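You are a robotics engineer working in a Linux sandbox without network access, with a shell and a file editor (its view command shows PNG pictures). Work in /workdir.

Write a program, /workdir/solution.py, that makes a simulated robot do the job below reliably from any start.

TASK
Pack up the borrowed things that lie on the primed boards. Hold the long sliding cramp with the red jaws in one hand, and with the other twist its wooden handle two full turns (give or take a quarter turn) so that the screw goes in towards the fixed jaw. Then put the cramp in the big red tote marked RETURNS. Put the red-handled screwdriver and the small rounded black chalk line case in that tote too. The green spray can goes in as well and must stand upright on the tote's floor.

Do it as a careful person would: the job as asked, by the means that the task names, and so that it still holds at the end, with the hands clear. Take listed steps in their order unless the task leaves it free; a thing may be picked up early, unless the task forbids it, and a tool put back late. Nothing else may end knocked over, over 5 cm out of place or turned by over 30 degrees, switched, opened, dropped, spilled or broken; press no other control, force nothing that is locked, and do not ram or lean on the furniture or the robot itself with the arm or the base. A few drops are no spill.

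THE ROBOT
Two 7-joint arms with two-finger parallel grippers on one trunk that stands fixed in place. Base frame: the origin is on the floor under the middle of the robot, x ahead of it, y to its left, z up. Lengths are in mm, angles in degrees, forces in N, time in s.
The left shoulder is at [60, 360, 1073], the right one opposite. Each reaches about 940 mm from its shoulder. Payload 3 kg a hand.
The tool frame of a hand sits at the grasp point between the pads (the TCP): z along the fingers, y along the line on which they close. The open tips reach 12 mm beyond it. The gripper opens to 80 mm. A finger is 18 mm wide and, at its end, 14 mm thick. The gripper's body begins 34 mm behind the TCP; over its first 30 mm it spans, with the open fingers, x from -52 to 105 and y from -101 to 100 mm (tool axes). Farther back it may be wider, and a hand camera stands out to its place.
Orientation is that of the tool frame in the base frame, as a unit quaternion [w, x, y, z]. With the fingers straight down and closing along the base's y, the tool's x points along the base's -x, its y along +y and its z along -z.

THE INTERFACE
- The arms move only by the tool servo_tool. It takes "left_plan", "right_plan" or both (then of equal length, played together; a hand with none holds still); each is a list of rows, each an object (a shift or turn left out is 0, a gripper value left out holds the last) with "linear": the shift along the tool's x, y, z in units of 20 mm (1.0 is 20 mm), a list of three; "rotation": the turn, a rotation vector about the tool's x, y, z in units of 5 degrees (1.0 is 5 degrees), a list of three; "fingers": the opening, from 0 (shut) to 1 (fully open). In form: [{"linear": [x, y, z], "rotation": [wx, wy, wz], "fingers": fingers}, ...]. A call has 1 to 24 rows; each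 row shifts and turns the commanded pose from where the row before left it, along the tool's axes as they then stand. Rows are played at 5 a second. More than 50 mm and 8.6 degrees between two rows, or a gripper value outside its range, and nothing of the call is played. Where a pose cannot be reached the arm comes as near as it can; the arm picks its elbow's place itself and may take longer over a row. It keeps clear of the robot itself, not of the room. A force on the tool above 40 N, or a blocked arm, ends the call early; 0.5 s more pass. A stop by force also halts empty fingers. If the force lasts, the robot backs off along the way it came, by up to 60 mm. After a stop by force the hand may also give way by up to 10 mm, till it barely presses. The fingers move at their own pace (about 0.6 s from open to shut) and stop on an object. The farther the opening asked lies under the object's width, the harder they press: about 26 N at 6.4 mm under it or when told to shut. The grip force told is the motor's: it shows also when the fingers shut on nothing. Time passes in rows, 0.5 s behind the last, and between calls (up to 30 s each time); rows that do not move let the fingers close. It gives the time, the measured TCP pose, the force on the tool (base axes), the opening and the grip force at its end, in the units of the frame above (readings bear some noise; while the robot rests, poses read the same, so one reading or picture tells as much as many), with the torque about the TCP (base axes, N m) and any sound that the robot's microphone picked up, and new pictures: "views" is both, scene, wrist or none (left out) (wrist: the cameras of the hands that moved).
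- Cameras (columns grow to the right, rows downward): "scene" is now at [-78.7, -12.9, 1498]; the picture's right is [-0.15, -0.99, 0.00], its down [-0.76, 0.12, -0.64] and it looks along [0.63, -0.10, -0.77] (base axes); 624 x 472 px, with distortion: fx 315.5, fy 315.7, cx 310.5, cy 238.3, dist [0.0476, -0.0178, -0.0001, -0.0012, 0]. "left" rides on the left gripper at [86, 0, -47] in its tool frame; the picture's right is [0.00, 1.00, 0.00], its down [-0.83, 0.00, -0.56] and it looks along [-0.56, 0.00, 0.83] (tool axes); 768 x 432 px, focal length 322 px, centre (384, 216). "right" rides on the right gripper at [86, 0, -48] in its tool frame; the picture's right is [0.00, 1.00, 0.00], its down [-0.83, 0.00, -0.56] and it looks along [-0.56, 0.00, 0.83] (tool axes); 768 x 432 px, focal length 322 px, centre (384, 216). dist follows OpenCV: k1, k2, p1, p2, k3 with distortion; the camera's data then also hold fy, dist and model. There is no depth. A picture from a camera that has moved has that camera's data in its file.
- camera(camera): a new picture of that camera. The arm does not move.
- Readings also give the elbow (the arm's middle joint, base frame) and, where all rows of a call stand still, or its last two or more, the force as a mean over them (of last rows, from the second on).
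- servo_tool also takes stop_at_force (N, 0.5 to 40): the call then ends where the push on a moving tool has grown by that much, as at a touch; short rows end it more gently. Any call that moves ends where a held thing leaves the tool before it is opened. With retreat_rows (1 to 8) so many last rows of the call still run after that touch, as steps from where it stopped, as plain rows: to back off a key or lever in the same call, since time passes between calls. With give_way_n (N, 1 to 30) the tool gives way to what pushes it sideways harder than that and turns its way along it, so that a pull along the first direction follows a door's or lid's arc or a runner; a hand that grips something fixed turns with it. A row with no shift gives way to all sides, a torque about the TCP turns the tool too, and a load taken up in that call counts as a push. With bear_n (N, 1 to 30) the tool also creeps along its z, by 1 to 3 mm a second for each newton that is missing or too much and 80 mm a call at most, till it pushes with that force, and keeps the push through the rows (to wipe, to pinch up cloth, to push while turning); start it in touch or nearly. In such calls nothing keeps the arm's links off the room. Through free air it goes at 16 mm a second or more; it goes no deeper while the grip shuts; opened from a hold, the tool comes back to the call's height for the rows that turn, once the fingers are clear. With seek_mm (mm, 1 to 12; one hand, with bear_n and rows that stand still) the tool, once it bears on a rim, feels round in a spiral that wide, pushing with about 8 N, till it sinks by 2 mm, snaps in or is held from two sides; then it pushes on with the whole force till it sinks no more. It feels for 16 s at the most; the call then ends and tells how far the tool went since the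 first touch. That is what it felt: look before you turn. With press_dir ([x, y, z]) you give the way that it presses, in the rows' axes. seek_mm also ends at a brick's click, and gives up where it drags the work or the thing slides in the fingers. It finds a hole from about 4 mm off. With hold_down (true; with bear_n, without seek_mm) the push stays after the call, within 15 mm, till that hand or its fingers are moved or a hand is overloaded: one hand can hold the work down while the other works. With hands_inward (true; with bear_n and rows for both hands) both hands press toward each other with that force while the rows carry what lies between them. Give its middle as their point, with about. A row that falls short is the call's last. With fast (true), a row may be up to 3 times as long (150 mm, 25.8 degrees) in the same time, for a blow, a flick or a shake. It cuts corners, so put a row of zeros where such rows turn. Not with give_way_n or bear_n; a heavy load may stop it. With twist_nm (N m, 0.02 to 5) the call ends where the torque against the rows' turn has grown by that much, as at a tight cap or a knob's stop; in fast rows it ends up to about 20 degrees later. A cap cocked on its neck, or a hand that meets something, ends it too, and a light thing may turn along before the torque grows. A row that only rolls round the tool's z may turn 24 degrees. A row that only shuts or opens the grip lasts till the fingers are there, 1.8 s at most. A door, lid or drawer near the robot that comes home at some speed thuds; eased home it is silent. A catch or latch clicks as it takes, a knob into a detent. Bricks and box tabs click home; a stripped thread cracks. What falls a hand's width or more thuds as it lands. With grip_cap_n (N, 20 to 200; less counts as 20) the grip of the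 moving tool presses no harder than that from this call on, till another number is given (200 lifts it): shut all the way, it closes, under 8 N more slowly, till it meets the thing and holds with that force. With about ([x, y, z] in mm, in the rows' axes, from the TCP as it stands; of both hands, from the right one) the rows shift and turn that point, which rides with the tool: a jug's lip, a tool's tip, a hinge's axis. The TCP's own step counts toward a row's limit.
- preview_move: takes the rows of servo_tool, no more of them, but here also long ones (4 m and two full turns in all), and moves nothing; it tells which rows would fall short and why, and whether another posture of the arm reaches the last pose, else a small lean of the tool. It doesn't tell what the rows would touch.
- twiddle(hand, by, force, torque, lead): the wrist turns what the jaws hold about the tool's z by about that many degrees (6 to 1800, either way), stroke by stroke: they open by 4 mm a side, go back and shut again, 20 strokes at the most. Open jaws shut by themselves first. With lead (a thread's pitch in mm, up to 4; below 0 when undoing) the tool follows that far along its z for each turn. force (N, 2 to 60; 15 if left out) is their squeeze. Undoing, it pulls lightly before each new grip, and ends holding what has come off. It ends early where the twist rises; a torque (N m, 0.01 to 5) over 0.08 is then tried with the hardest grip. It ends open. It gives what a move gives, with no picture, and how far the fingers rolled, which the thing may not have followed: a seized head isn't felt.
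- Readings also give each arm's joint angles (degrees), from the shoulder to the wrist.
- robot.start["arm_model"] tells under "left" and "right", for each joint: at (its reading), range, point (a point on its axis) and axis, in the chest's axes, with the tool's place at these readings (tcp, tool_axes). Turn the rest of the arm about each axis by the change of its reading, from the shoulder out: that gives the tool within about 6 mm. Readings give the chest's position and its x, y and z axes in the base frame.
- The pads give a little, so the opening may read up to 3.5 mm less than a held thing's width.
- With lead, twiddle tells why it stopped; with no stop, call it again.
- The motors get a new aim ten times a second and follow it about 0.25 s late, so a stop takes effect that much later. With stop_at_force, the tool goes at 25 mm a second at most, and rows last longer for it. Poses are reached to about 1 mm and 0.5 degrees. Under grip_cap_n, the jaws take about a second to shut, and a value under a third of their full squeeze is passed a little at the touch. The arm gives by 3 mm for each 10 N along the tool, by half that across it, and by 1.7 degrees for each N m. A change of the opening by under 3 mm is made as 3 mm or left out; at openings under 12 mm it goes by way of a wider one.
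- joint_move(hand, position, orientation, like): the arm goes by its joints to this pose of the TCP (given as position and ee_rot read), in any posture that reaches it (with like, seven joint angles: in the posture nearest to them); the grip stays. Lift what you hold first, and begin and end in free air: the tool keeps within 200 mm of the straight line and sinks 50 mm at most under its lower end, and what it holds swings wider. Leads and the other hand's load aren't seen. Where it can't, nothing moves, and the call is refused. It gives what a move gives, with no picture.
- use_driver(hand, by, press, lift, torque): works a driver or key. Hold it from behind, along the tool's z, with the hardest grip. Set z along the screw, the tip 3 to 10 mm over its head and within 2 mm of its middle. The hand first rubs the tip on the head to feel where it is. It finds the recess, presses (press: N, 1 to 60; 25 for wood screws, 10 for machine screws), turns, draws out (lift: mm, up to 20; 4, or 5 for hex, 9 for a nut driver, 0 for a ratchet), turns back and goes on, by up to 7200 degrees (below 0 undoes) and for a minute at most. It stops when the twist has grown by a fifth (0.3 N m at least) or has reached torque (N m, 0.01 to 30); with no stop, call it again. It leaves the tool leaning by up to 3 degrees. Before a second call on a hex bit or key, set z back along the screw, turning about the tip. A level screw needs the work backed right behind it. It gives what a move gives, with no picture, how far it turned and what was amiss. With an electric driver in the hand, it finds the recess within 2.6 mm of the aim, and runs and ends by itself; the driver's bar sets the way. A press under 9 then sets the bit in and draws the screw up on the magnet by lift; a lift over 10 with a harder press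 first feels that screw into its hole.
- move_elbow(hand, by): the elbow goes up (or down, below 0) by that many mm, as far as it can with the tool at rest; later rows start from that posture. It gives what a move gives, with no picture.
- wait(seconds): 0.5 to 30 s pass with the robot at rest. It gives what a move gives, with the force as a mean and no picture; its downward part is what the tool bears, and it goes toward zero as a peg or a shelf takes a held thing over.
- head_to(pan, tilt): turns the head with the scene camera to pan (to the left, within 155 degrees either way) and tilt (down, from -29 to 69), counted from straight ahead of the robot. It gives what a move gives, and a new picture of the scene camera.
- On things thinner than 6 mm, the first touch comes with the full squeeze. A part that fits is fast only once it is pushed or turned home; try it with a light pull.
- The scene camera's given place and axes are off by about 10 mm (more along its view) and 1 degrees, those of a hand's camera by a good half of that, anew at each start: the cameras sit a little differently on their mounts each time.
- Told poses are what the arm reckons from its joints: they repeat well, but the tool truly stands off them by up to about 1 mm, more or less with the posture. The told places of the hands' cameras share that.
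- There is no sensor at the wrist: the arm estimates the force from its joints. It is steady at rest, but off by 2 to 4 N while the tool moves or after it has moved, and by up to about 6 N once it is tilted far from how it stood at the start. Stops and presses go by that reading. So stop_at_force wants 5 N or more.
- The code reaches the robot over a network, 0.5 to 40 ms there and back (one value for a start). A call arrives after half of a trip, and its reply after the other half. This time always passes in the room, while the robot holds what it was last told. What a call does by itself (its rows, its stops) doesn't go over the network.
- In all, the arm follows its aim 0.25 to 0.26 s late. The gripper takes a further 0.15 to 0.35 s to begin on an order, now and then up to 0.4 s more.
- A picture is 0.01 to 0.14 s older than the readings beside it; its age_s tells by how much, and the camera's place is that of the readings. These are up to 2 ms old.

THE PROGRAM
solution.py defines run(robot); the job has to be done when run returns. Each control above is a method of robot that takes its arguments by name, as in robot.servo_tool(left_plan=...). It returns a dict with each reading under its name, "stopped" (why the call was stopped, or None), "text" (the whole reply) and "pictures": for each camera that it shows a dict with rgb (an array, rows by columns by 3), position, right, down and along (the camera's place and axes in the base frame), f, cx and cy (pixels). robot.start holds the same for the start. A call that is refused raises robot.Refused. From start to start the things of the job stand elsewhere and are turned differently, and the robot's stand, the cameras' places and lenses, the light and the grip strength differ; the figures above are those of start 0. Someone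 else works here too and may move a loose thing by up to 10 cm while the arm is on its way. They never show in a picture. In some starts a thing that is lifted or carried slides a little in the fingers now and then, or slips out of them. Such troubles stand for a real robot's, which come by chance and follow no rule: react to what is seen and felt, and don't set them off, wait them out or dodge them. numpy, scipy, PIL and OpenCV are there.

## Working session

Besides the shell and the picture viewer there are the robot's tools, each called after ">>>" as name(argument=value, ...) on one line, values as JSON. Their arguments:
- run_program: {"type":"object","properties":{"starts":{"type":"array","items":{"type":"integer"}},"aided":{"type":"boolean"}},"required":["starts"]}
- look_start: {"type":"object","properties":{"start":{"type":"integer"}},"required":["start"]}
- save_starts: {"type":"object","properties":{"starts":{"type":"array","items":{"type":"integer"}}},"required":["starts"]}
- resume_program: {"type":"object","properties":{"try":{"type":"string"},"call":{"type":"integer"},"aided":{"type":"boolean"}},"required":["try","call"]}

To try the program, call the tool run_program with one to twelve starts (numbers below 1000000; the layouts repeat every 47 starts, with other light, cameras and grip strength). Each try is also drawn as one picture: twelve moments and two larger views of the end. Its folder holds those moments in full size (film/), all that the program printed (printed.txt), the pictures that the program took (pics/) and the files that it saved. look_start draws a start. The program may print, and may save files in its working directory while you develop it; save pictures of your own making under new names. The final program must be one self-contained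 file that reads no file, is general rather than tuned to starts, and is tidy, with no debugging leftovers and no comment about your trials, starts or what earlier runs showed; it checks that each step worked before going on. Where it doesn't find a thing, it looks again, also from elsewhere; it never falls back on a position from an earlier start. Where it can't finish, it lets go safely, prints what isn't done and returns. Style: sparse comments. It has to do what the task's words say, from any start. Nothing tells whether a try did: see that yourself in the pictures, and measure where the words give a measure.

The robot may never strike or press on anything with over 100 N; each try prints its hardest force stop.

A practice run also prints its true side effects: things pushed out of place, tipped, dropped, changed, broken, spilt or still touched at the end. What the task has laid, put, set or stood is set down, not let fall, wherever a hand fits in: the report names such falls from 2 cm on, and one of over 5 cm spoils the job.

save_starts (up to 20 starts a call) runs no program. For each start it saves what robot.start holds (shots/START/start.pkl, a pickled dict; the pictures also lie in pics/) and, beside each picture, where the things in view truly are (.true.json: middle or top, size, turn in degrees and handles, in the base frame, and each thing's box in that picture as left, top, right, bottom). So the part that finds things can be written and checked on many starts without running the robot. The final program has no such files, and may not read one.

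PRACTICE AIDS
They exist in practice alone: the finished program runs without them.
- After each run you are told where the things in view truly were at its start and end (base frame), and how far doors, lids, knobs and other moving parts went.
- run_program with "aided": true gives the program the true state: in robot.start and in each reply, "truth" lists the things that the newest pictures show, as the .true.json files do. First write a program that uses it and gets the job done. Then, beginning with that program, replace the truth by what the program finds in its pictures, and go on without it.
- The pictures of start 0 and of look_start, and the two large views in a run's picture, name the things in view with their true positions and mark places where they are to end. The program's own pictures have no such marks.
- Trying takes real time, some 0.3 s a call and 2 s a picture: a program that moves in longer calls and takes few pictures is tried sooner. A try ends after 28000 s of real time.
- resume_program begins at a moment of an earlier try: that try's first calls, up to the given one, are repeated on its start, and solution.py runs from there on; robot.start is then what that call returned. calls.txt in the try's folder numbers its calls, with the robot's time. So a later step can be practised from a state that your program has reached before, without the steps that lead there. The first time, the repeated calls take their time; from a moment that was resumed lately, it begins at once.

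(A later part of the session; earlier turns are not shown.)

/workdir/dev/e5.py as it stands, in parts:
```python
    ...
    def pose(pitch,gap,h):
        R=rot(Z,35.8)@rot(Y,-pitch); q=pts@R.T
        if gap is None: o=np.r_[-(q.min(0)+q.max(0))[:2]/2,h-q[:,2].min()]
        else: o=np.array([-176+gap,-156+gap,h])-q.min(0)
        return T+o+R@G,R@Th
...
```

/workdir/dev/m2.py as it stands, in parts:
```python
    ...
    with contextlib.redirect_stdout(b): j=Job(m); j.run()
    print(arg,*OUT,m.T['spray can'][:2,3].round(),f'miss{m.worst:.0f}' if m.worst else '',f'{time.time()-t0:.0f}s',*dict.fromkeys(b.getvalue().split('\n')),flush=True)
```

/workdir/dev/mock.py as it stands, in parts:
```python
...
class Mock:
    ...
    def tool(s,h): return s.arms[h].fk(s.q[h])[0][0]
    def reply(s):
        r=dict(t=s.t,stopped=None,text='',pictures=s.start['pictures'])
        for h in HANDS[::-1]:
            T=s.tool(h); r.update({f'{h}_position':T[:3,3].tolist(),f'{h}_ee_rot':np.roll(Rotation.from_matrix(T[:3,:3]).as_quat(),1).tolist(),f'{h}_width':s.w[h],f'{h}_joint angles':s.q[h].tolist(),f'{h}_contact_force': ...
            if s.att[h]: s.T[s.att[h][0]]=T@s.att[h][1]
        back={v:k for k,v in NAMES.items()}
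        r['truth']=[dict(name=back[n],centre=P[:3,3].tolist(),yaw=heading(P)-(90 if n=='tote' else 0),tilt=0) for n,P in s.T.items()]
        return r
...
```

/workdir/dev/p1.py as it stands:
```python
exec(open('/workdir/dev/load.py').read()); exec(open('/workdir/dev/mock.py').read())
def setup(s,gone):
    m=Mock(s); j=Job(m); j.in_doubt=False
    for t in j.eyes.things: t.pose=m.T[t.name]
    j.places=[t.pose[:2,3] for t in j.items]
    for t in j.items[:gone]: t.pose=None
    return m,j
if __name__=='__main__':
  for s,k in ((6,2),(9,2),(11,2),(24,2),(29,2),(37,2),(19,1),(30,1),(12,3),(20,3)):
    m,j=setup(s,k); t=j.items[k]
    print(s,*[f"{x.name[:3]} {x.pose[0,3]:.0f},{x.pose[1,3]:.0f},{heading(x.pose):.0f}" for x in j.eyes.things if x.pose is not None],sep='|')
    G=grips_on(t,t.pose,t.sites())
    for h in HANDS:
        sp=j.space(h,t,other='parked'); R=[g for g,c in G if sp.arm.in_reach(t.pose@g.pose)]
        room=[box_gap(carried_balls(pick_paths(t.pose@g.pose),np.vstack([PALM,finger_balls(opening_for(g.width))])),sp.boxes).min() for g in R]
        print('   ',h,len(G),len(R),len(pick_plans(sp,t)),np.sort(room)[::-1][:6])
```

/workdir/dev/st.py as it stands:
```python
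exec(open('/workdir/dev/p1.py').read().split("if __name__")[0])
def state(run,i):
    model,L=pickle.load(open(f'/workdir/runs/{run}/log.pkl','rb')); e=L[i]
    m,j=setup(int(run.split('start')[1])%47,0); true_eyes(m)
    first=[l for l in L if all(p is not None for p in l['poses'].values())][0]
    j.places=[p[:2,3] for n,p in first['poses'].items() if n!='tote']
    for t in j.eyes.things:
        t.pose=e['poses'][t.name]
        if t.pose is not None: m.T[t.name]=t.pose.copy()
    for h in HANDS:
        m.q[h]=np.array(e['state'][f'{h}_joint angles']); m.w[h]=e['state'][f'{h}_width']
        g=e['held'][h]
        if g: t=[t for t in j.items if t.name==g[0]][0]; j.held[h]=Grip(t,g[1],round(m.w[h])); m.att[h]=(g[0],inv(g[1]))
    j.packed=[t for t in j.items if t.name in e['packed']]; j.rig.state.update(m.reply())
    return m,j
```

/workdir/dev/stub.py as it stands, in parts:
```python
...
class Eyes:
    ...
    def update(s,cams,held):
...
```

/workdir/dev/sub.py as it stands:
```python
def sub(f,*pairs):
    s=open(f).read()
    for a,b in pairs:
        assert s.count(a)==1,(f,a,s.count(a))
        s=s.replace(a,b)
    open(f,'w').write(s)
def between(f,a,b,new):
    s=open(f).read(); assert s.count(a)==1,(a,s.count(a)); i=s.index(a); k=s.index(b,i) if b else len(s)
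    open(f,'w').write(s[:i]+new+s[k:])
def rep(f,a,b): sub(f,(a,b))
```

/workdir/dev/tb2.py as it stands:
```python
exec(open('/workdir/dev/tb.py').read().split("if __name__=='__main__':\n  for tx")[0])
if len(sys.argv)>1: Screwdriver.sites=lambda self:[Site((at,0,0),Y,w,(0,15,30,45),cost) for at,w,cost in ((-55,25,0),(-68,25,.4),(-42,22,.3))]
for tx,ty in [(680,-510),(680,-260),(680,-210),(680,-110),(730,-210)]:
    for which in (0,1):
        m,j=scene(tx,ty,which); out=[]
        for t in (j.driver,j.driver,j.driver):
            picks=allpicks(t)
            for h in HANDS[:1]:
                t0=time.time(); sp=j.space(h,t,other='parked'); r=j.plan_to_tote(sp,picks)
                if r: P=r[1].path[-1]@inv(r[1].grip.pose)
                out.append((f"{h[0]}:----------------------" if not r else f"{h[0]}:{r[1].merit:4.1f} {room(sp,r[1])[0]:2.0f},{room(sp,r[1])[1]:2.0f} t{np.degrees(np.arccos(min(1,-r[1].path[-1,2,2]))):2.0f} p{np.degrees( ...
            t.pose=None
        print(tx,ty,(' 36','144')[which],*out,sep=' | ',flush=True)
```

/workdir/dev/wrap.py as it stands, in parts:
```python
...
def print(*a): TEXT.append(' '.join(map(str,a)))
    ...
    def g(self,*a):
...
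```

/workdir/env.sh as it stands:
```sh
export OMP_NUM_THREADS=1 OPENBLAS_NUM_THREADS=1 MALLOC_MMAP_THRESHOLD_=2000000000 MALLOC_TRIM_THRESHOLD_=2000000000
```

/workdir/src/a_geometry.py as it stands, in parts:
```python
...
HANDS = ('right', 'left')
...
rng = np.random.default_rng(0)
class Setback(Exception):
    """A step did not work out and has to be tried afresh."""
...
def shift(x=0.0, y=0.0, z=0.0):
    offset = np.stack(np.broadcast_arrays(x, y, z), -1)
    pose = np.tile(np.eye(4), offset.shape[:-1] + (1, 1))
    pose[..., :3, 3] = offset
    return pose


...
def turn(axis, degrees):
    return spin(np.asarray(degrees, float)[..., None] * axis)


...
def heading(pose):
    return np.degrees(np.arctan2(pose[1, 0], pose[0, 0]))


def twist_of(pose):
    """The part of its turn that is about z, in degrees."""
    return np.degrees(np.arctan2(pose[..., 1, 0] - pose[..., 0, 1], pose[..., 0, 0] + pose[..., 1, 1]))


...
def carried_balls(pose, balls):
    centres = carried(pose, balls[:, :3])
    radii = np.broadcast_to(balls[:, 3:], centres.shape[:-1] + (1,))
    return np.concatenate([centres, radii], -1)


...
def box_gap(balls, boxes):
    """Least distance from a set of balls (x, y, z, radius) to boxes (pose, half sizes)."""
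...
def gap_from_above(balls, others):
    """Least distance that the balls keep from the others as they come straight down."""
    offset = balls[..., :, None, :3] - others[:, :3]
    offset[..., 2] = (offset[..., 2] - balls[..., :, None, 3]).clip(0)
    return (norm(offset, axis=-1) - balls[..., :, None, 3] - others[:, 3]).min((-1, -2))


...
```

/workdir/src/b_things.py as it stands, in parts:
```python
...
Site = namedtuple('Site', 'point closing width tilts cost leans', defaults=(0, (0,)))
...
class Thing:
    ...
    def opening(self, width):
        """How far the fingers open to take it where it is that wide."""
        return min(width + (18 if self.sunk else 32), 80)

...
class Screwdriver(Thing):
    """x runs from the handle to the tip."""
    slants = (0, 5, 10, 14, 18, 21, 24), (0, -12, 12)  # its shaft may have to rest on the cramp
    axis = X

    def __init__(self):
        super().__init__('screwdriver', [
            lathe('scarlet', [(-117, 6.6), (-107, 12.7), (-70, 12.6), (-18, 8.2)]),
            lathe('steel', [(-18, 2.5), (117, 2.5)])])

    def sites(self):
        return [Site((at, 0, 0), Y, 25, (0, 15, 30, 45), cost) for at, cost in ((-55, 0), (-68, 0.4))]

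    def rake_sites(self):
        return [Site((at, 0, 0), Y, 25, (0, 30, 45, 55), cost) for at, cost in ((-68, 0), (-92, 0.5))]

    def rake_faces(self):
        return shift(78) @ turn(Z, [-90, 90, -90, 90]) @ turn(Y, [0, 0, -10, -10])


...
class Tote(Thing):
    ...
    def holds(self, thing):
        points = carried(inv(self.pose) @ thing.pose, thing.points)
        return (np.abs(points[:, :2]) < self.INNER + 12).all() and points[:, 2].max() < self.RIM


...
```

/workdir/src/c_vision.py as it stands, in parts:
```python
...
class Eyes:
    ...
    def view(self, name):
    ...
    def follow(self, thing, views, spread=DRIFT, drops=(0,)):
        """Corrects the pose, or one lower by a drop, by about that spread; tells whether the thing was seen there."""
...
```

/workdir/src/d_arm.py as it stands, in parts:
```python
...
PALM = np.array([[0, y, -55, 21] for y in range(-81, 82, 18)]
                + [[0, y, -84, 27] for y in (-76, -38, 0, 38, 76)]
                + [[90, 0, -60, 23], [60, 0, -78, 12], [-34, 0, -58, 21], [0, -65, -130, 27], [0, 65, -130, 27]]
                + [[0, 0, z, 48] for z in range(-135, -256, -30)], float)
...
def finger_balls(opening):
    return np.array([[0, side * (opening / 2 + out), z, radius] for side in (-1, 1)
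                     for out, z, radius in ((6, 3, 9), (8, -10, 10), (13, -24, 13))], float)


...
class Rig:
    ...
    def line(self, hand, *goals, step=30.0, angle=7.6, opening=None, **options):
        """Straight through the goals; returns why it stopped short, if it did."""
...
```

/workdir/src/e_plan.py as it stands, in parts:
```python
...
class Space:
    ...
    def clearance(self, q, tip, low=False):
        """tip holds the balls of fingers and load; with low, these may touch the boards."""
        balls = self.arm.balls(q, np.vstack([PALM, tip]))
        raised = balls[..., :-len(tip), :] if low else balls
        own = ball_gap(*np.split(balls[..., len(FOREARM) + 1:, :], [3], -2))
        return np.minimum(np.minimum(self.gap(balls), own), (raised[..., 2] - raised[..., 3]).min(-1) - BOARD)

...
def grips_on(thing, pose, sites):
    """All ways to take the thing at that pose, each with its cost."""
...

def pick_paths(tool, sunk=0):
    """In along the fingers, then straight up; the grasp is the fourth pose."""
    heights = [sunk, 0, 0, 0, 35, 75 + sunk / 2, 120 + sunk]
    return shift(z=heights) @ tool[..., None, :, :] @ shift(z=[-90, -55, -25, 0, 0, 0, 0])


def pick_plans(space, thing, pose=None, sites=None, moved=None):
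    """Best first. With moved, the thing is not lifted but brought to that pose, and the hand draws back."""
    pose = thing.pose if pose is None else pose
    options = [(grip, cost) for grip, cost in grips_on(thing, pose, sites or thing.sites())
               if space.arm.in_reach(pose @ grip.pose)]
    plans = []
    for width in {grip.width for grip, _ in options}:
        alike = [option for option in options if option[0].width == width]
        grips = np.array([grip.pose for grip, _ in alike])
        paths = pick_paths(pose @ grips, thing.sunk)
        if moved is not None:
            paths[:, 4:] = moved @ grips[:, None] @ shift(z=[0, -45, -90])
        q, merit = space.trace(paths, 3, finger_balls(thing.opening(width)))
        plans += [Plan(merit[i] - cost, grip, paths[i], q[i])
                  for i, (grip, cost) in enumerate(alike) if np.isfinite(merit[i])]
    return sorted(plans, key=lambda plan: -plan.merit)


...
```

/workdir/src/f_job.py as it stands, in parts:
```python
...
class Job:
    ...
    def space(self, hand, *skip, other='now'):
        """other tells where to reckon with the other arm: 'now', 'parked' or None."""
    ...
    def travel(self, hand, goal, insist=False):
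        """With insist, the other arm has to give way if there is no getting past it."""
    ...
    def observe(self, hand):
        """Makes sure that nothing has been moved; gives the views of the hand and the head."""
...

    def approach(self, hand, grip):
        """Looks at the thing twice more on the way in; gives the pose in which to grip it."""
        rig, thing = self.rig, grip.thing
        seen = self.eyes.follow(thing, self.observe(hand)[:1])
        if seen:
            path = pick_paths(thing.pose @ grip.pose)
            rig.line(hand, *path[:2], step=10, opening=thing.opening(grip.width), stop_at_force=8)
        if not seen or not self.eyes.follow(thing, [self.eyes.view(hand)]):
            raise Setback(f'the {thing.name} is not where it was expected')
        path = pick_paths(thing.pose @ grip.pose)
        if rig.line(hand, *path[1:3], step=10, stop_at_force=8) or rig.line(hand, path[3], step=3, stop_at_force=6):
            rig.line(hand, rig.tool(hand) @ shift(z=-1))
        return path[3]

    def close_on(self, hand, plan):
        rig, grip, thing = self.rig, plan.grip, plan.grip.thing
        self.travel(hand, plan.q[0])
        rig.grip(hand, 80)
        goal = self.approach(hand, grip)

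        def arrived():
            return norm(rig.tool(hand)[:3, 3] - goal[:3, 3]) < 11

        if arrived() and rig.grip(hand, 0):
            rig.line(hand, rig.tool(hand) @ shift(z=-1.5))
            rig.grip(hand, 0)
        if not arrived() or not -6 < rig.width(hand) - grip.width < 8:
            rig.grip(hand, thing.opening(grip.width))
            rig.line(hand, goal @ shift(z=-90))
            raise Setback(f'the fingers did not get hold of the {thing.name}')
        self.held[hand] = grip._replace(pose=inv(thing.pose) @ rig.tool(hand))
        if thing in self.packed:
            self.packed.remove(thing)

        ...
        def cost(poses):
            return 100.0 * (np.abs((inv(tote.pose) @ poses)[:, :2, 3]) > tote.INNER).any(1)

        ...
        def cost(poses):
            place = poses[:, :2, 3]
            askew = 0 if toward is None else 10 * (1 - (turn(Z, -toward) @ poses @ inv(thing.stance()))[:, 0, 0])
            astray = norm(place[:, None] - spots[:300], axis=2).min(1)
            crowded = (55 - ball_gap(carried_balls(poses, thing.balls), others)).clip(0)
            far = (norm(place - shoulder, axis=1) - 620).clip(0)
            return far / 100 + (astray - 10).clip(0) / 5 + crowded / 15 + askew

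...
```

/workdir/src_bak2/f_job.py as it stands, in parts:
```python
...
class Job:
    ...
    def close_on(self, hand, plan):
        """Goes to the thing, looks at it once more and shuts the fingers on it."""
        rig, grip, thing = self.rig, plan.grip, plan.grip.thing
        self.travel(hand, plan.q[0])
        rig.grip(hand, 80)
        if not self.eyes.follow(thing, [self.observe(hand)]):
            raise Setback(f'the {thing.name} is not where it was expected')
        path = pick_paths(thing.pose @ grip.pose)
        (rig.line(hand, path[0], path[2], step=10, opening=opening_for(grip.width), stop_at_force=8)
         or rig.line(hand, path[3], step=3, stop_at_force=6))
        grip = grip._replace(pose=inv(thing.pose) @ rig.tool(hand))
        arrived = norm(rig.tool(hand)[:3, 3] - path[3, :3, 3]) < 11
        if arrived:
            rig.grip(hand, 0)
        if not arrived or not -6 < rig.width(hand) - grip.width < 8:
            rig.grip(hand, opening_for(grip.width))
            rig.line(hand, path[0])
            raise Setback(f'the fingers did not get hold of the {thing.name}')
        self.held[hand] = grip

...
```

View /workdir/pics/f.png

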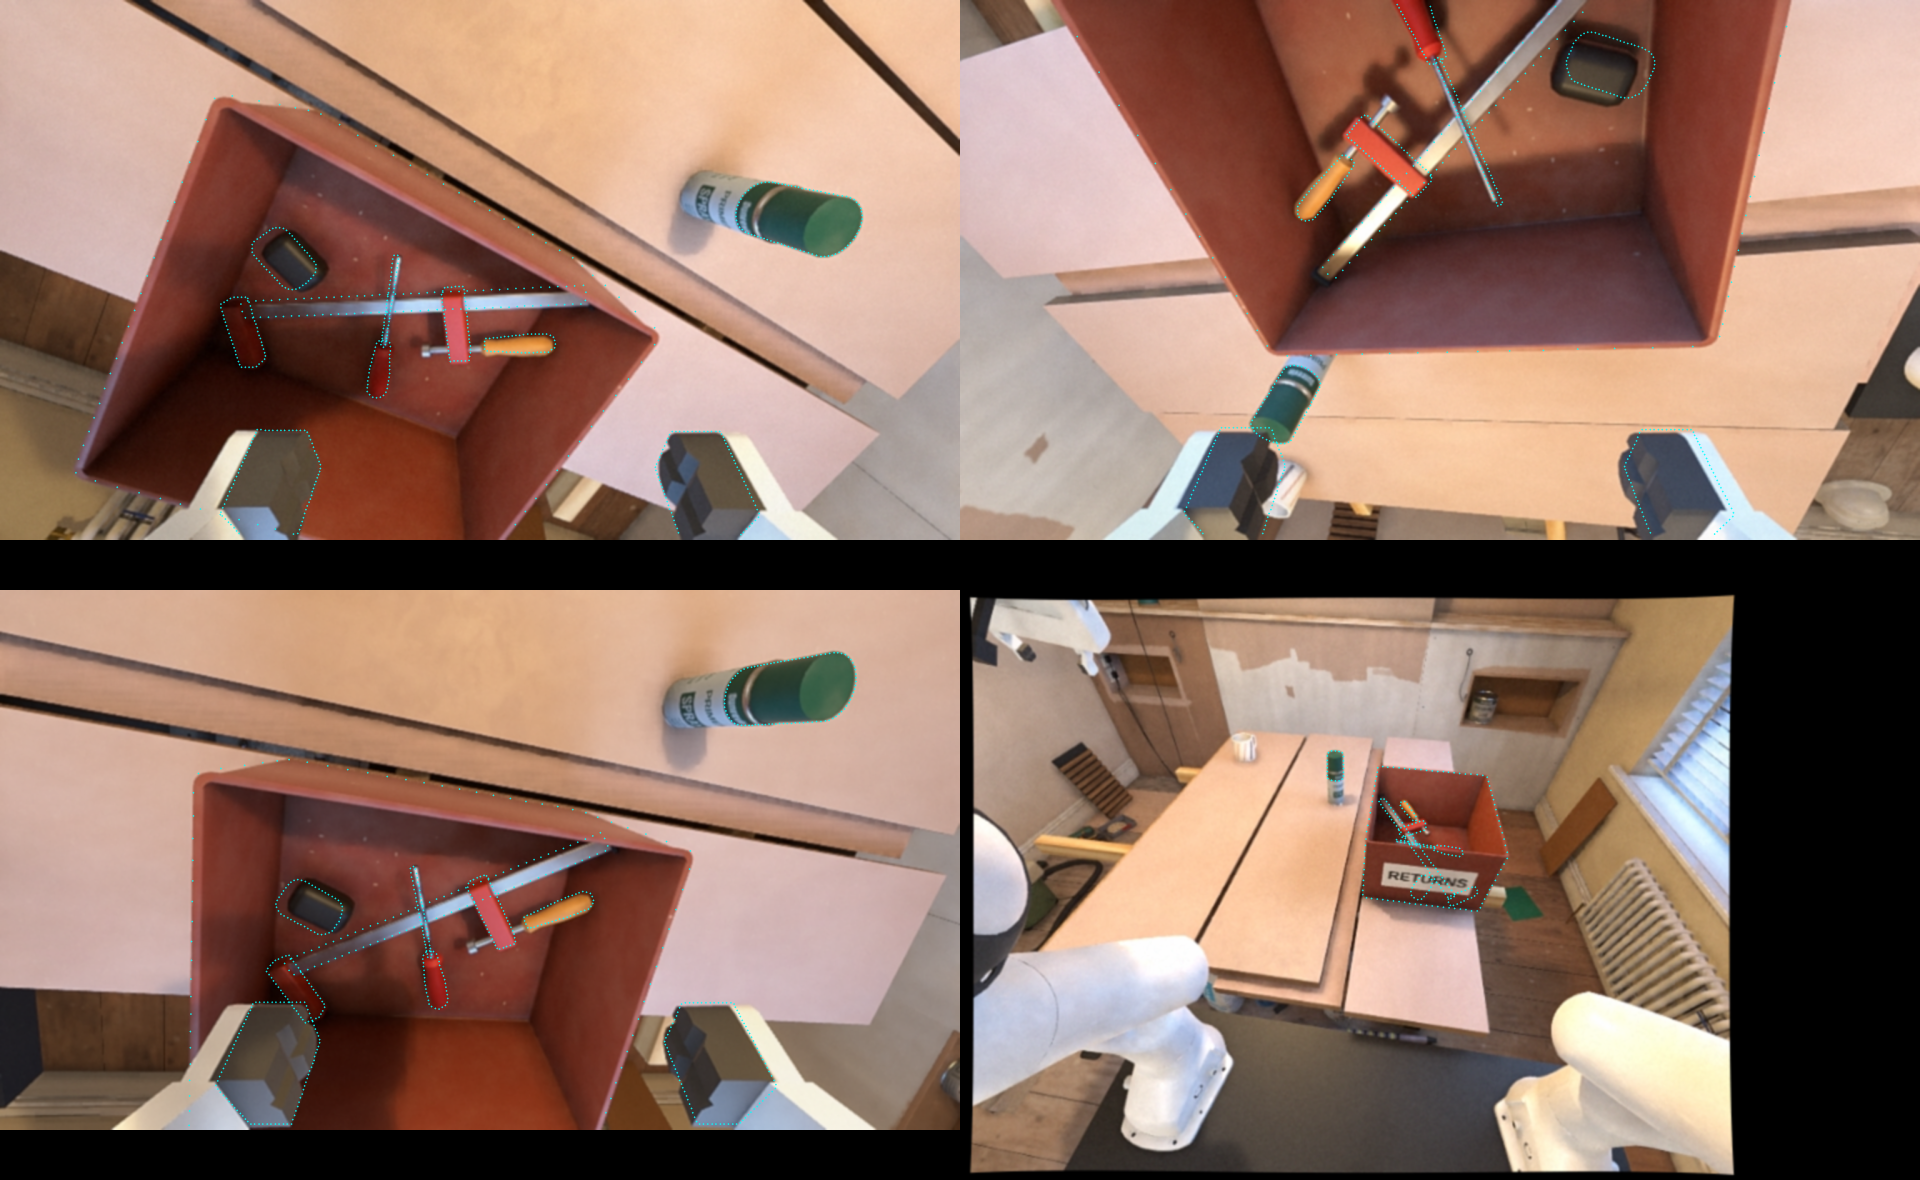

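```bash
cd /workdir; . ./env.sh; cat > /tmp/e1.py <<'E'
exec(open('/workdir/dev/sub.py').read())
B,P,J='/workdir/src/b_things.py','/workdir/src/e_plan.py','/workdir/src/f_job.py'
between(P,"def pick_paths(","def pick_plans",'''def pick_paths(tool, sunk=0):
    """In along the fingers, or straight down into the tote, then straight up; the grasp is the fourth pose."""
    way_in = np.array([90, 55, 25, 0, 0, 0, 0]) * (not sunk)
    heights = [90 + sunk, 100, 25, 0, 35, 140, 120 + sunk] if sunk else [0, 0, 0, 0, 35, 75, 120]
    return shift(z=heights) @ tool[..., None, :, :] @ shift(z=-way_in)


''')
between(J,"    def approach(","        def arrived",'''    def approach(self, hand, grip):
        """Looks at the thing twice more on the way in; gives the path as it is then."""
        rig, thing = self.rig, grip.thing
        seen = self.eyes.follow(thing, self.observe(hand)[:1])
        if seen:
            path = pick_paths(thing.pose @ grip.pose, thing.sunk)
            rig.line(hand, *path[:2], step=10, opening=thing.opening(grip.width), stop_at_force=8)
        if not seen or not self.eyes.follow(thing, [self.eyes.view(hand)]):
            raise Setback(f'the {thing.name} is not where it was expected')
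        path = pick_paths(thing.pose @ grip.pose, thing.sunk)
        if rig.line(hand, *path[1:3], step=10, stop_at_force=8) or rig.line(hand, path[3], step=3, stop_at_force=6):
            rig.line(hand, rig.tool(hand) @ shift(z=-1))
        return path

    def close_on(self, hand, plan):
        rig, grip, thing = self.rig, plan.grip, plan.grip.thing
        self.travel(hand, plan.q[0])
        rig.grip(hand, 80)
        path = self.approach(hand, grip)

''')
rep(J,"norm(rig.tool(hand)[:3, 3] - goal[:3, 3]) < 11","norm(rig.tool(hand)[:3, 3] - path[3, :3, 3]) < 11")
rep(J,"rig.line(hand, goal @ shift(z=-90))","rig.line(hand, path[0])")
E
python /tmp/e1.py; cat > /tmp/t3.py <<'E'
exec(open('/workdir/dev/st.py').read())
m,j=state('033_start201',51); c=j.chalk; j.packed.remove(c); c.sunk=130; print(c.pose.round(2))
for h in HANDS: m.q[h]=j.rig.arms[h].parked
j.rig.state.update(m.reply())
sp=j.space('right',c,other='parked')
for at in (0,-12,12):
  for by in (-25,-15,-8,0,8,15,25):
    w=np.ptp(c.points@turn(Z,by)[:3,1]); S=[Site((at,0,-2),turn(Z,by)[:3,1],w,(0,15,30,40,50))]
    G=grips_on(c,c.pose,S)
    R=[box_gap(carried_balls(pick_paths(c.pose@g.pose,130),np.vstack([PALM,finger_balls(c.opening(w))])),sp.boxes).min() for g,_ in G]
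    print(at,by,round(w),np.sort(R)[::-1][:5],[len(pick_plans(j.space(h,c,other='parked'),c,sites=S)) for h in HANDS])
E
python /tmp/t3.py
```

```text
[[  -0.9   -0.4   -0.1  556.9]
 [   0.4   -0.9   -0.2 -105.6]
 [  -0.1   -0.2    1.   837.5]
 [   0.     0.     0.     1. ]]
0 -25 54 [ -6.4  -7.7  -7.7 -10.3 -17.4] [0, 0]
0 -15 48 [ -3.8  -5.   -7.  -11.9 -12.8] [0, 0]
0 -8 43 [  4.4  -4.2 -10.  -11.5 -11.5] [0, 0]
0 0 37 [  0.4  -1.8  -8.9 -12.8 -13.3] [0, 0]
0 8 43 [ -0.8  -7.2  -9.7  -9.9 -12.8] [0, 0]
0 15 48 [ -1.5 -11.3 -11.6 -12.2 -12.6] [0, 0]
0 25 54 [ -1.7 -10.4 -11.  -11.  -11.4] [0, 0]
-12 -25 54 [ -6.3  -7.2  -8.3  -8.3 -11. ] [0, 0]
-12 -15 48 [  0.5  -8.3  -9.4  -9.4 -15.7] [0, 0]
-12 -8 43 [ -0.4  -4.6 -10.8 -10.8 -15.3] [0, 0]
-12 0 37 [  6.2  -9.7  -9.8 -11.2 -17.1] [0, 0]
-12 8 43 [  0.2  -6.   -9.7 -13.  -16. ] [0, 0]
-12 15 48 [ -4.8  -7.3 -10.6 -13.4 -15.9] [0, 0]
-12 25 54 [ -8.9  -8.9 -11.2 -13.8 -15.3] [0, 0]
12 -25 54 [ -9.3  -9.3 -16.9 -16.9 -25.3] [0, 0]
12 -15 48 [ -1.9  -4.7  -6.5 -14.5 -15.5] [0, 0]
12 -8 43 [ 3.3 -6.  -7.  -7.6 -9.9] [0, 0]
12 0 37 [-1.8 -4.1 -5.6 -7.5 -9.1] [0, 0]
12 8 43 [ -5.7  -5.8  -9.3 -10.6 -10.8] [0, 0]
12 15 48 [ -5.8  -6.6  -9.2 -12.6 -13.7] [0, 0]
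12 25 54 [ -3.9  -5.8  -6.8  -9.8 -12.2] [0, 0]
```

```bash
cd /workdir; . ./env.sh; cat > /tmp/t3.py <<'E'
exec(open('/workdir/dev/st.py').read())
m,j=state('033_start201',51); c=j.chalk; j.packed.remove(c); c.sunk=130
for h in HANDS: m.q[h]=j.rig.arms[h].parked
j.rig.state.update(m.reply())
def sites(n):
    return [Site((at,0,z),turn(Z,by)[:3,1],40,(tilt,),abs(by)/20,(lean,)) for at,z,by,tilt,lean in rng.uniform((-12,-6,-28,0,-12),(12,4,28,55,12),(n,5))]
P0=c.pose
for k in range(14):
    if k:
        while True:
            c.pose=shift(*(P0[:2,3]+rng.normal(size=2)*25),838.5)@turn(Z,heading(P0)+rng.normal()*25)
            if box_gap(carried_balls(c.pose,c.balls),j.space('right',c).boxes)>0 and j.tote.holds(c): break
    t0=time.time(); S=sites(300); out=[]
    for h in HANDS:
        sp=j.space(h,c,other='parked'); P=pick_plans(sp,c,sites=S); out.append((len(pick_plans(sp,c)),len(P),P and round(sp.clearance(P[0].q,finger_balls(58),True).min())))
    print(c.pose[:2,3],round(heading(c.pose)),out,f'{time.time()-t0:.0f}s',flush=True)
E
python /tmp/t3.py
```

```text
[ 556.9 -105.6] 158 [(0, 0, []), (0, 0, [])] 24s
[581.3 -95.6] 160 [(0, 0, []), (0, 0, [])] 16s
[ 569.  -109.6] 157 [(0, 0, []), (0, 0, [])] 28s
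[ 538.1 -111. ] 146 [(0, 2, 5), (0, 1, 5)] 26s
[ 555.6 -111.7] 145 [(0, 1, 5), (0, 0, [])] 32s
[594.7 -88.1] 178 [(0, 0, []), (0, 0, [])] 20s
[553.5 -95.2] 138 [(0, 1, 4), (0, 0, [])] 26s
[578.8 -94.8] 160 [(0, 0, []), (0, 0, [])] 26s
[ 577.5 -102.6] 171 [(0, 0, []), (0, 0, [])] 27s
[601.9 -77.4] 177 [(0, 0, []), (0, 0, [])] 22s
[572.3 -87.1] 162 [(0, 0, []), (0, 0, [])] 22s
[580.9 -81.5] 149 [(0, 0, []), (0, 0, [])] 36s
[ 560.9 -102. ] 133 [(0, 1, 4), (0, 0, [])] 28s
[ 548.6 -118.9] 173 [(0, 8, 7), (0, 2, 4)] 22s
```

```bash
cd /workdir; diff -rq src src_bak7; grep -n "pick_paths" src/*.py; sed -n '/^def put_plan/,/^def cramp_rests/p' src/e_plan.py; sed -n '/    def step(self)/,/^def turning/p' src/f_job.py
```

```text
Files src/b_things.py and src_bak7/b_things.py differ
Files src/e_plan.py and src_bak7/e_plan.py differ
Files src/f_job.py and src_bak7/f_job.py differ
src/e_plan.py:187:def pick_paths(tool, sunk=0):
src/e_plan.py:203:        paths = pick_paths(pose @ grips, thing.sunk)
src/e_plan.py:294:    paths = np.concatenate([pick_paths(tools[:, 0])[:, :3], tools, tools[:, -1:] @ shift(z=[-30, -70])], 1)
src/f_job.py:180:            path = pick_paths(thing.pose @ grip.pose, thing.sunk)
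src/f_job.py:184:        path = pick_paths(thing.pose @ grip.pose, thing.sunk)
def put_plan(space, others, picks, places, stance, rise, cost):
    """The best pick together with a way straight down to a resting pose, as a pair of plans.

    The search starts from places on the floor and closes in on the best of each kind.
    others are the balls to keep off; cost rates any resting pose.
    """
    thing = picks[0].grip.thing
    grips, merits, lifted = map(np.array, zip(*[(pick.grip.pose, pick.merit, pick.q[-1]) for pick in picks]))
    fingers = finger_balls(max(pick.grip.width for pick in picks) + 14)
    pitch, roll = grid(*thing.slants)
    poises = turn(Y, -pitch) @ turn(X, roll) @ stance
    poises = shift(z=-carried(poises, thing.points)[..., 2].min(1)) @ poises
    awkward = np.abs(pitch) / 16 + np.abs(roll) / 24
    used, poised = rng.integers((len(picks), len(poises)), size=(len(places), 2)).T
    for size, count, margin in ((16, 100, -50), (10, 60, -15), (6, 40, -5), (4, 25, 0), (2, 20, 2), (0, 1, MARGIN)):
        tools = places @ poises[poised] @ grips[used]
        hand_room = box_gap(carried_balls(tools, np.vstack([PALM, fingers])), space.boxes) - MARGIN
        keep = np.flatnonzero(space.arm.in_reach(tools @ shift(z=3)) & (hand_room > margin))
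        rests = places[keep] @ poises[poised[keep]]
        load = carried_balls(rests, thing.balls)
        load_room = np.minimum(box_gap(load, space.boxes) + 2, gap_from_above(load, others) + 7)
        room = np.minimum(hand_room[keep], load_room)
        if not (room > margin).any():
            return None
        value = hand_room[keep].clip(max=24) / 14 + load_room.clip(max=34) / 30 + room.clip(max=8) / 3 - 3
        value += merits[used[keep]] - awkward[poised[keep]] - cost(rests) - (twist_of(rests @ inv(thing.pose)) / 180) ** 2
        order = np.argsort(-np.where(room > margin, value, -np.inf))[:(room > margin).sum()]
        kinds = np.c_[used, tools[:, :2, 3] // 100, places[:, :2, 0] // 0.5][keep[order]]
        order = order[np.sort(np.unique(kinds, axis=0, return_index=True)[1])][:max(2 * count, 30)]
        top = keep[order]
        paths = shift(z=rise * np.array([1, 0.75, 0.5, 0.3, 0.12, 0])) @ tools[top, None]
        q, merit = space.trace(paths, 5, fingers, margin)
        merit += value[order] - (((q[:, 0] - lifted[used[top]]) / FAR_SWING) ** 2).sum(1)
        ranks = np.argsort(-merit)[:min(count, np.isfinite(merit).sum())]
        if not len(ranks):
            return None
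        i, pick = ranks[0], picks[used[top[ranks[0]]]]
        again, child = grid(top[ranks], np.arange(2000 // count))
        x, y, yaw = rng.normal(size=(3, len(again))) * size * (child > 1)
        places, used = places[again] @ shift(x, y) @ turn(Z, 0.7 * yaw), used[again]
        poised = np.where(child % 2, rng.integers(len(poises), size=len(again)), poised[again])
    return pick, Plan(merit[i], pick.grip, paths[i], q[i])


def cramp_rests(tote, cramp):
    def step(self):
        if self.in_doubt:
            return self.survey()
        for self.task in (self.chalk, self.can):
            if not any(self.held.values()) and self.out_of_reach(self.task) and self.bring_nearer(self.task):
                return None
        self.task = self.todo()[0]
        try:
            self.advance(self.task)
        except Blocked:
            if self.task.sunk and self.task in self.fallen:
                self.fallen.remove(self.task)
                self.note_if_packed(self.task)
            elif not self.make_room(partial(self.find_way, self.task, lambda space, picks: picks[:1] * 2), self.task):
                raise

    def let_go(self, hand):
        """Sets the load down on the boards or, failing that, on whatever is below it."""
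        self.in_doubt = False
        try:
            self.move(self.held[hand].thing, self.plan_to_board)
        except Setback:
            if self.held[hand]:
                tool = self.rig.tool(hand)
                self.rig.line(hand, shift(z=BOARD - tool[2, 3]) @ tool, step=4, stop_at_force=8)
                self.open_hand(hand, 80)
        self.in_doubt = True

    def run(self):
        while self.todo():
            self.task, effort = self.todo()[0], 1
            try:
                self.step()
            except Setback as setback:
                print(f'Setback: {setback}.')
                self.in_doubt, effort = True, 8 if isinstance(setback, Impasse) else 1
            self.patience[self.task] -= effort
        for hand in filter(self.held.get, HANDS):
            self.let_go(hand)
        self.rise()
        for hand in HANDS:
            with suppress(Setback):
                self.park(hand)
        if self.turned < TWIST - 20:
            print(f'Not done: the handle has been turned by only {self.turned:.0f} degrees.')
        for thing in self.items:
            if thing not in self.packed:
                print(f'Not done: the {thing.name} is not packed as asked.')


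def turning(start, goal):
```

```bash
cd /workdir; . ./env.sh; cat > /tmp/e1.py <<'E'
exec(open('/workdir/dev/sub.py').read())
B,P,J='/workdir/src/b_things.py','/workdir/src/e_plan.py','/workdir/src/f_job.py'
rep(P,"pick_paths(tools[:, 0])[:, :3]","pick_paths(tools[:, 0], can.sunk)[:, :3]")
rep(B,"(0, 5, 10, 14, 18, 21, 24), (0, -12, 12)","(0, 4, 8, 12, 16, 20, 22, 24), (0, -12, 12)")
rep(P,"""    awkward = np.abs(pitch) / 16 + np.abs(roll) / 24
""","""    awkward, sinking = np.abs(pitch) / 16 + np.abs(roll) / 24, poises[:, 2, 3] - poises[0, 2, 3]
""")
rep(P,"""        value += merits[used[keep]] - awkward[poised[keep]] - cost(rests) - (twist_of(rests @ inv(thing.pose)) / 180) ** 2
""","""        unpropped = (gap_from_above(load - (0, 0, 13, 0), others) / 4 + 1).clip(0, 3)
        value -= awkward[poised[keep]] + unpropped * (sinking[poised[keep]] - 15).clip(0) / 12
        value += merits[used[keep]] - cost(rests) - (twist_of(rests @ inv(thing.pose)) / 180) ** 2
""")
rep(J,"""                self.fallen.remove(self.task)
""","""                print(f'The {self.task.name} fell into the tote, where no hand fits to set it down properly.')
                self.fallen.remove(self.task)
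""")
E
python /tmp/e1.py; sed -n '/put left 2.3/,$p' runs/033_start172/log.txt | cut -c1-140; sed -n '1,75p' runs/033_start199/log.txt | grep -v "^   #" | cut -c1-120; sed -i 's/^if len(sys.argv)>1.*$//; s/for tx,ty in \[\(.*\)\]:$/for tx,ty in [\1,(680,-10)][int(sys.argv[1])::2]:/; s/for h in HANDS\[:1\]:/for h in HANDS[:1+(ty>-150)]:/; s/(j.driver,j.driver,j.driver)/(j.driver,j.driver)/' dev/tb2.py; (python dev/tb2.py 0 > /tmp/a.txt & python dev/tb2.py 1 > /tmp/b.txt; wait); cat /tmp/a.txt /tmp/b.txt
```

```text
242 put left 2.3 [601 -64 848]
Setback: the spray can is no longer where it was.
255 survey [0 2 0] [2 0 0] [178 39 -55]
255 put left 0.9 [594 -67 845]
   #31 tote UNSEEN s0.0 m0.00 d[0 0 -0 0 0 -0] e[0 2 0]
   #31 screw s0.3 m1.00 d[0 0 0 0 1 -0] e[1 -0 -0]t26
   touch [595 -66 847]
   #32 screw s1.0 m0.81 d[-2 -1 -5 0 -3 -0] e[-2 -3 25]t23
277 rake
277 make_room
Setback: there is no way to move the screwdriver.
309 survey [1 1 0] [1 -0 0] [2 0 -0]
309 pick left chalk line 1.8 [-0.1 -0.2 -1.0]
   #38 chalk s1.0 m0.90 d[-0 1 -0 -0 -0 -0] e[0 -0 -0]
   #39 chalk s1.0 m0.79 d[-0 0 -0 -0 -0 -0] e[0 -0 -0]
333 put left 4.0 [550 232 830]
   #41 chalk s1.2 m0.95 d[1 0 1 0 -0 0] e[1 0 -0]
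   touch [550 233 830]
   #42 chalk s1.0 m0.87 d[0 -0 -0 0 -0 0] e[1 1 0]
363 pick right chalk line 1.2 [0.0 -0.0 -1.0]
   #44 chalk s1.0 m0.74 d[0 -0 0 0 -0 -0] e[1 1 0]
   #45 chalk s1.0 m0.87 d[-0 0 0 0 0 0] e[1 1 0]
379 put right 3.8 [708 -173 836]
   #47 chalk s1.0 m0.93 d[2 3 -0 0 2 -3] e[3 2 -0]t10
   touch [707 -175 838]
   #48 chalk s1.0 m1.00 d[1 -3 -5 1 -0 -12] e[1 -1 0]
419 pick left spray can 1.3 [0.5 -0.6 -0.6]
   #50 spray s1.0 m0.78 d[-1 0 0 -0 -0 -0] e[1 -0 0]
   #51 spray s1.0 m0.80 d[-0 0 0 0 -0 0] e[1 -0 0]
435 put left 5.4 [634 -205 980]
   #53 tote UNSEEN s0.0 m0.00 d[0 0 0 0 -0 -0] e[1 -0 0]
   #53 spray s1.4 m0.73 d[1 -0 0 0 -1 0] e[1 1 2]
   touch [635 -205 980]
   #54 spray UNSEEN s0.0 m0.00 d[-0 0 0 -0 0 0] e[1 0 1]
496 survey [1 -1 1]
496 end; real 1175 cpu 73
29 survey [1 1 0] [0 1 -1] [0 1 -0] [-0 1 0] [-0 1 0]
29 set_cramp_down
29 pick left cramp 1.9 [-0.2 0.3 -0.9]
71 put left 6.2 [414 37 827]
   touch [414 38 826]
87 pick left cramp 1.6 [-0.0 -0.0 -1.0]
110 pick right cramp 3.7 [0.0 0.0 -1.0]
138 twist
   turned 720 706.7 grip [-32 29 -1]
232 lay_cramp
   touch [705 -316 862]
271 pick right screwdriver 1.3 [-0.0 -0.0 -1.0]
301 put right 2.6 [785 -340 830]
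   touch [782 -343 829]
343 pick left chalk line -0.4 [0.5 -0.2 -0.9]
Setback: the chalk line is not where it was expected.
391 survey [1 1 -0] [1 1 -0] [0 1 -0]
391 rake
391 make_room
391 pick right screwdriver 1.6 [-0.0 -0.0 -1.0]
419 put right 4.4 [416 66 825]
   touch [415 65 826]
446 rake
446 make_room
479 pick left spray can 2.0 [-0.0 0.0 -1.0]
491 put left 5.3 [659 47 963]
   touch [658 46 964]
507 rake
507 pick left screwdriver 1.0 [0.7 0.1 -0.7]
565 survey [0 2 0] [-1 1 0] [0 1 0]
576 put left 3.8 [504 129 829]
   touch [505 130 829]
614 pick right screwdriver 1.6 [0.1 0.2 -1.0]
631 put right 3.3 [770 -352 840]
   touch [774 -352 838]
666 make_room
666 pick right spray can 2.0 [-0.0 0.0 -1.0]
680 | -510 |  36 | r: 3.4 23,23 t 7 p21 r  0 -54  113 | r: 3.0 20,20 t 7 p21 r  0 -54  107
680 | -510 | 144 | r: 3.3 13,13 t 7 p 8 r  0 -67 -151 | r: 2.8 15,15 t 5 p20 r  0 -54  104
680 | -210 |  36 | r: 3.2 19,19 t 5 p20 r  0 -54  111 | r: 3.3 24,24 t 9 p23 r  0 -54   97
680 | -210 | 144 | r: 3.2 12,12 t12 p-0 r-12 -68 -151 | r: 3.7 12,12 t 8 p 8 r  0 -55 -154
730 | -210 |  36 | r: 3.0 24,24 t13 p21 r 11 -54  104 | r: 3.4 25,22 t 9 p23 r  0 -54  100
730 | -210 | 144 | r: 2.9 23,19 t 7 p21 r  0 -54 -108 | r: 3.1 13,13 t16 p 4 r-12 -67 -148
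680 | -260 |  36 | r: 3.3 23,23 t 9 p23 r  0 -54   99 | r: 3.2 22,22 t 7 p21 r -0 -54  108
680 | -260 | 144 | r: 3.9 13,13 t12 p-0 r-12 -55 -149 | r: 2.7 22, 5 t 9 p23 r  0 -54  -90
680 | -110 |  36 | r: 3.1 24,24 t 9 p23 r  0 -54   96 | l:---------------------- | r: 2.9 19,19 t 7 p21 r  0 -54   94 | l: 1.8 13, 9 t12 p23 r-11 -53  -32
680 | -110 | 144 | r: 3.5 12,12 t 8 p 8 r  0 -55 -155 | l: 1.5 17, 9 t 5 p20 r  0 -54 -111 | r: 3.3 12,12 t 7 p 8 r  0 -67 -153 | l: 1.3  8, 8 t 7 p 8 r  0 -54   36
680 | -10 |  36 | r: 3.0 24,21 t 7 p21 r  0 -54  111 | l: 1.2 12,10 t13 p21 r-11 -66  -46 | r: 3.0 26,24 t 9 p23 r  0 -54  113 | l: 2.5 19,19 t12 p20 r 11 -54  105
680 | -10 | 144 | r: 3.3 16,16 t 7 p 8 r  0 -54 -155 | l: 2.9 15,15 t 6 p23 r  0 -53  -41 | r: 2.2 12,12 t 8 p21 r  0 -53  -35 | l: 2.8 14,14 t 8 p21 r  0 -53  -40
```

```bash
cd /workdir && cat mk.sh && wc -l src/* && ls runs | tail -5
```

```text
#!/bin/sh
cd /workdir; cat src/[a-f]_*.py "$@" > solution.py; python -m py_compile solution.py && wc -l solution.py
  127 src/a_geometry.py
  260 src/b_things.py
  340 src/c_vision.py
  172 src/d_arm.py
  340 src/e_plan.py
  654 src/f_job.py
 1893 total
033_start188
033_start192
033_start196
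033_start199
033_start201
```

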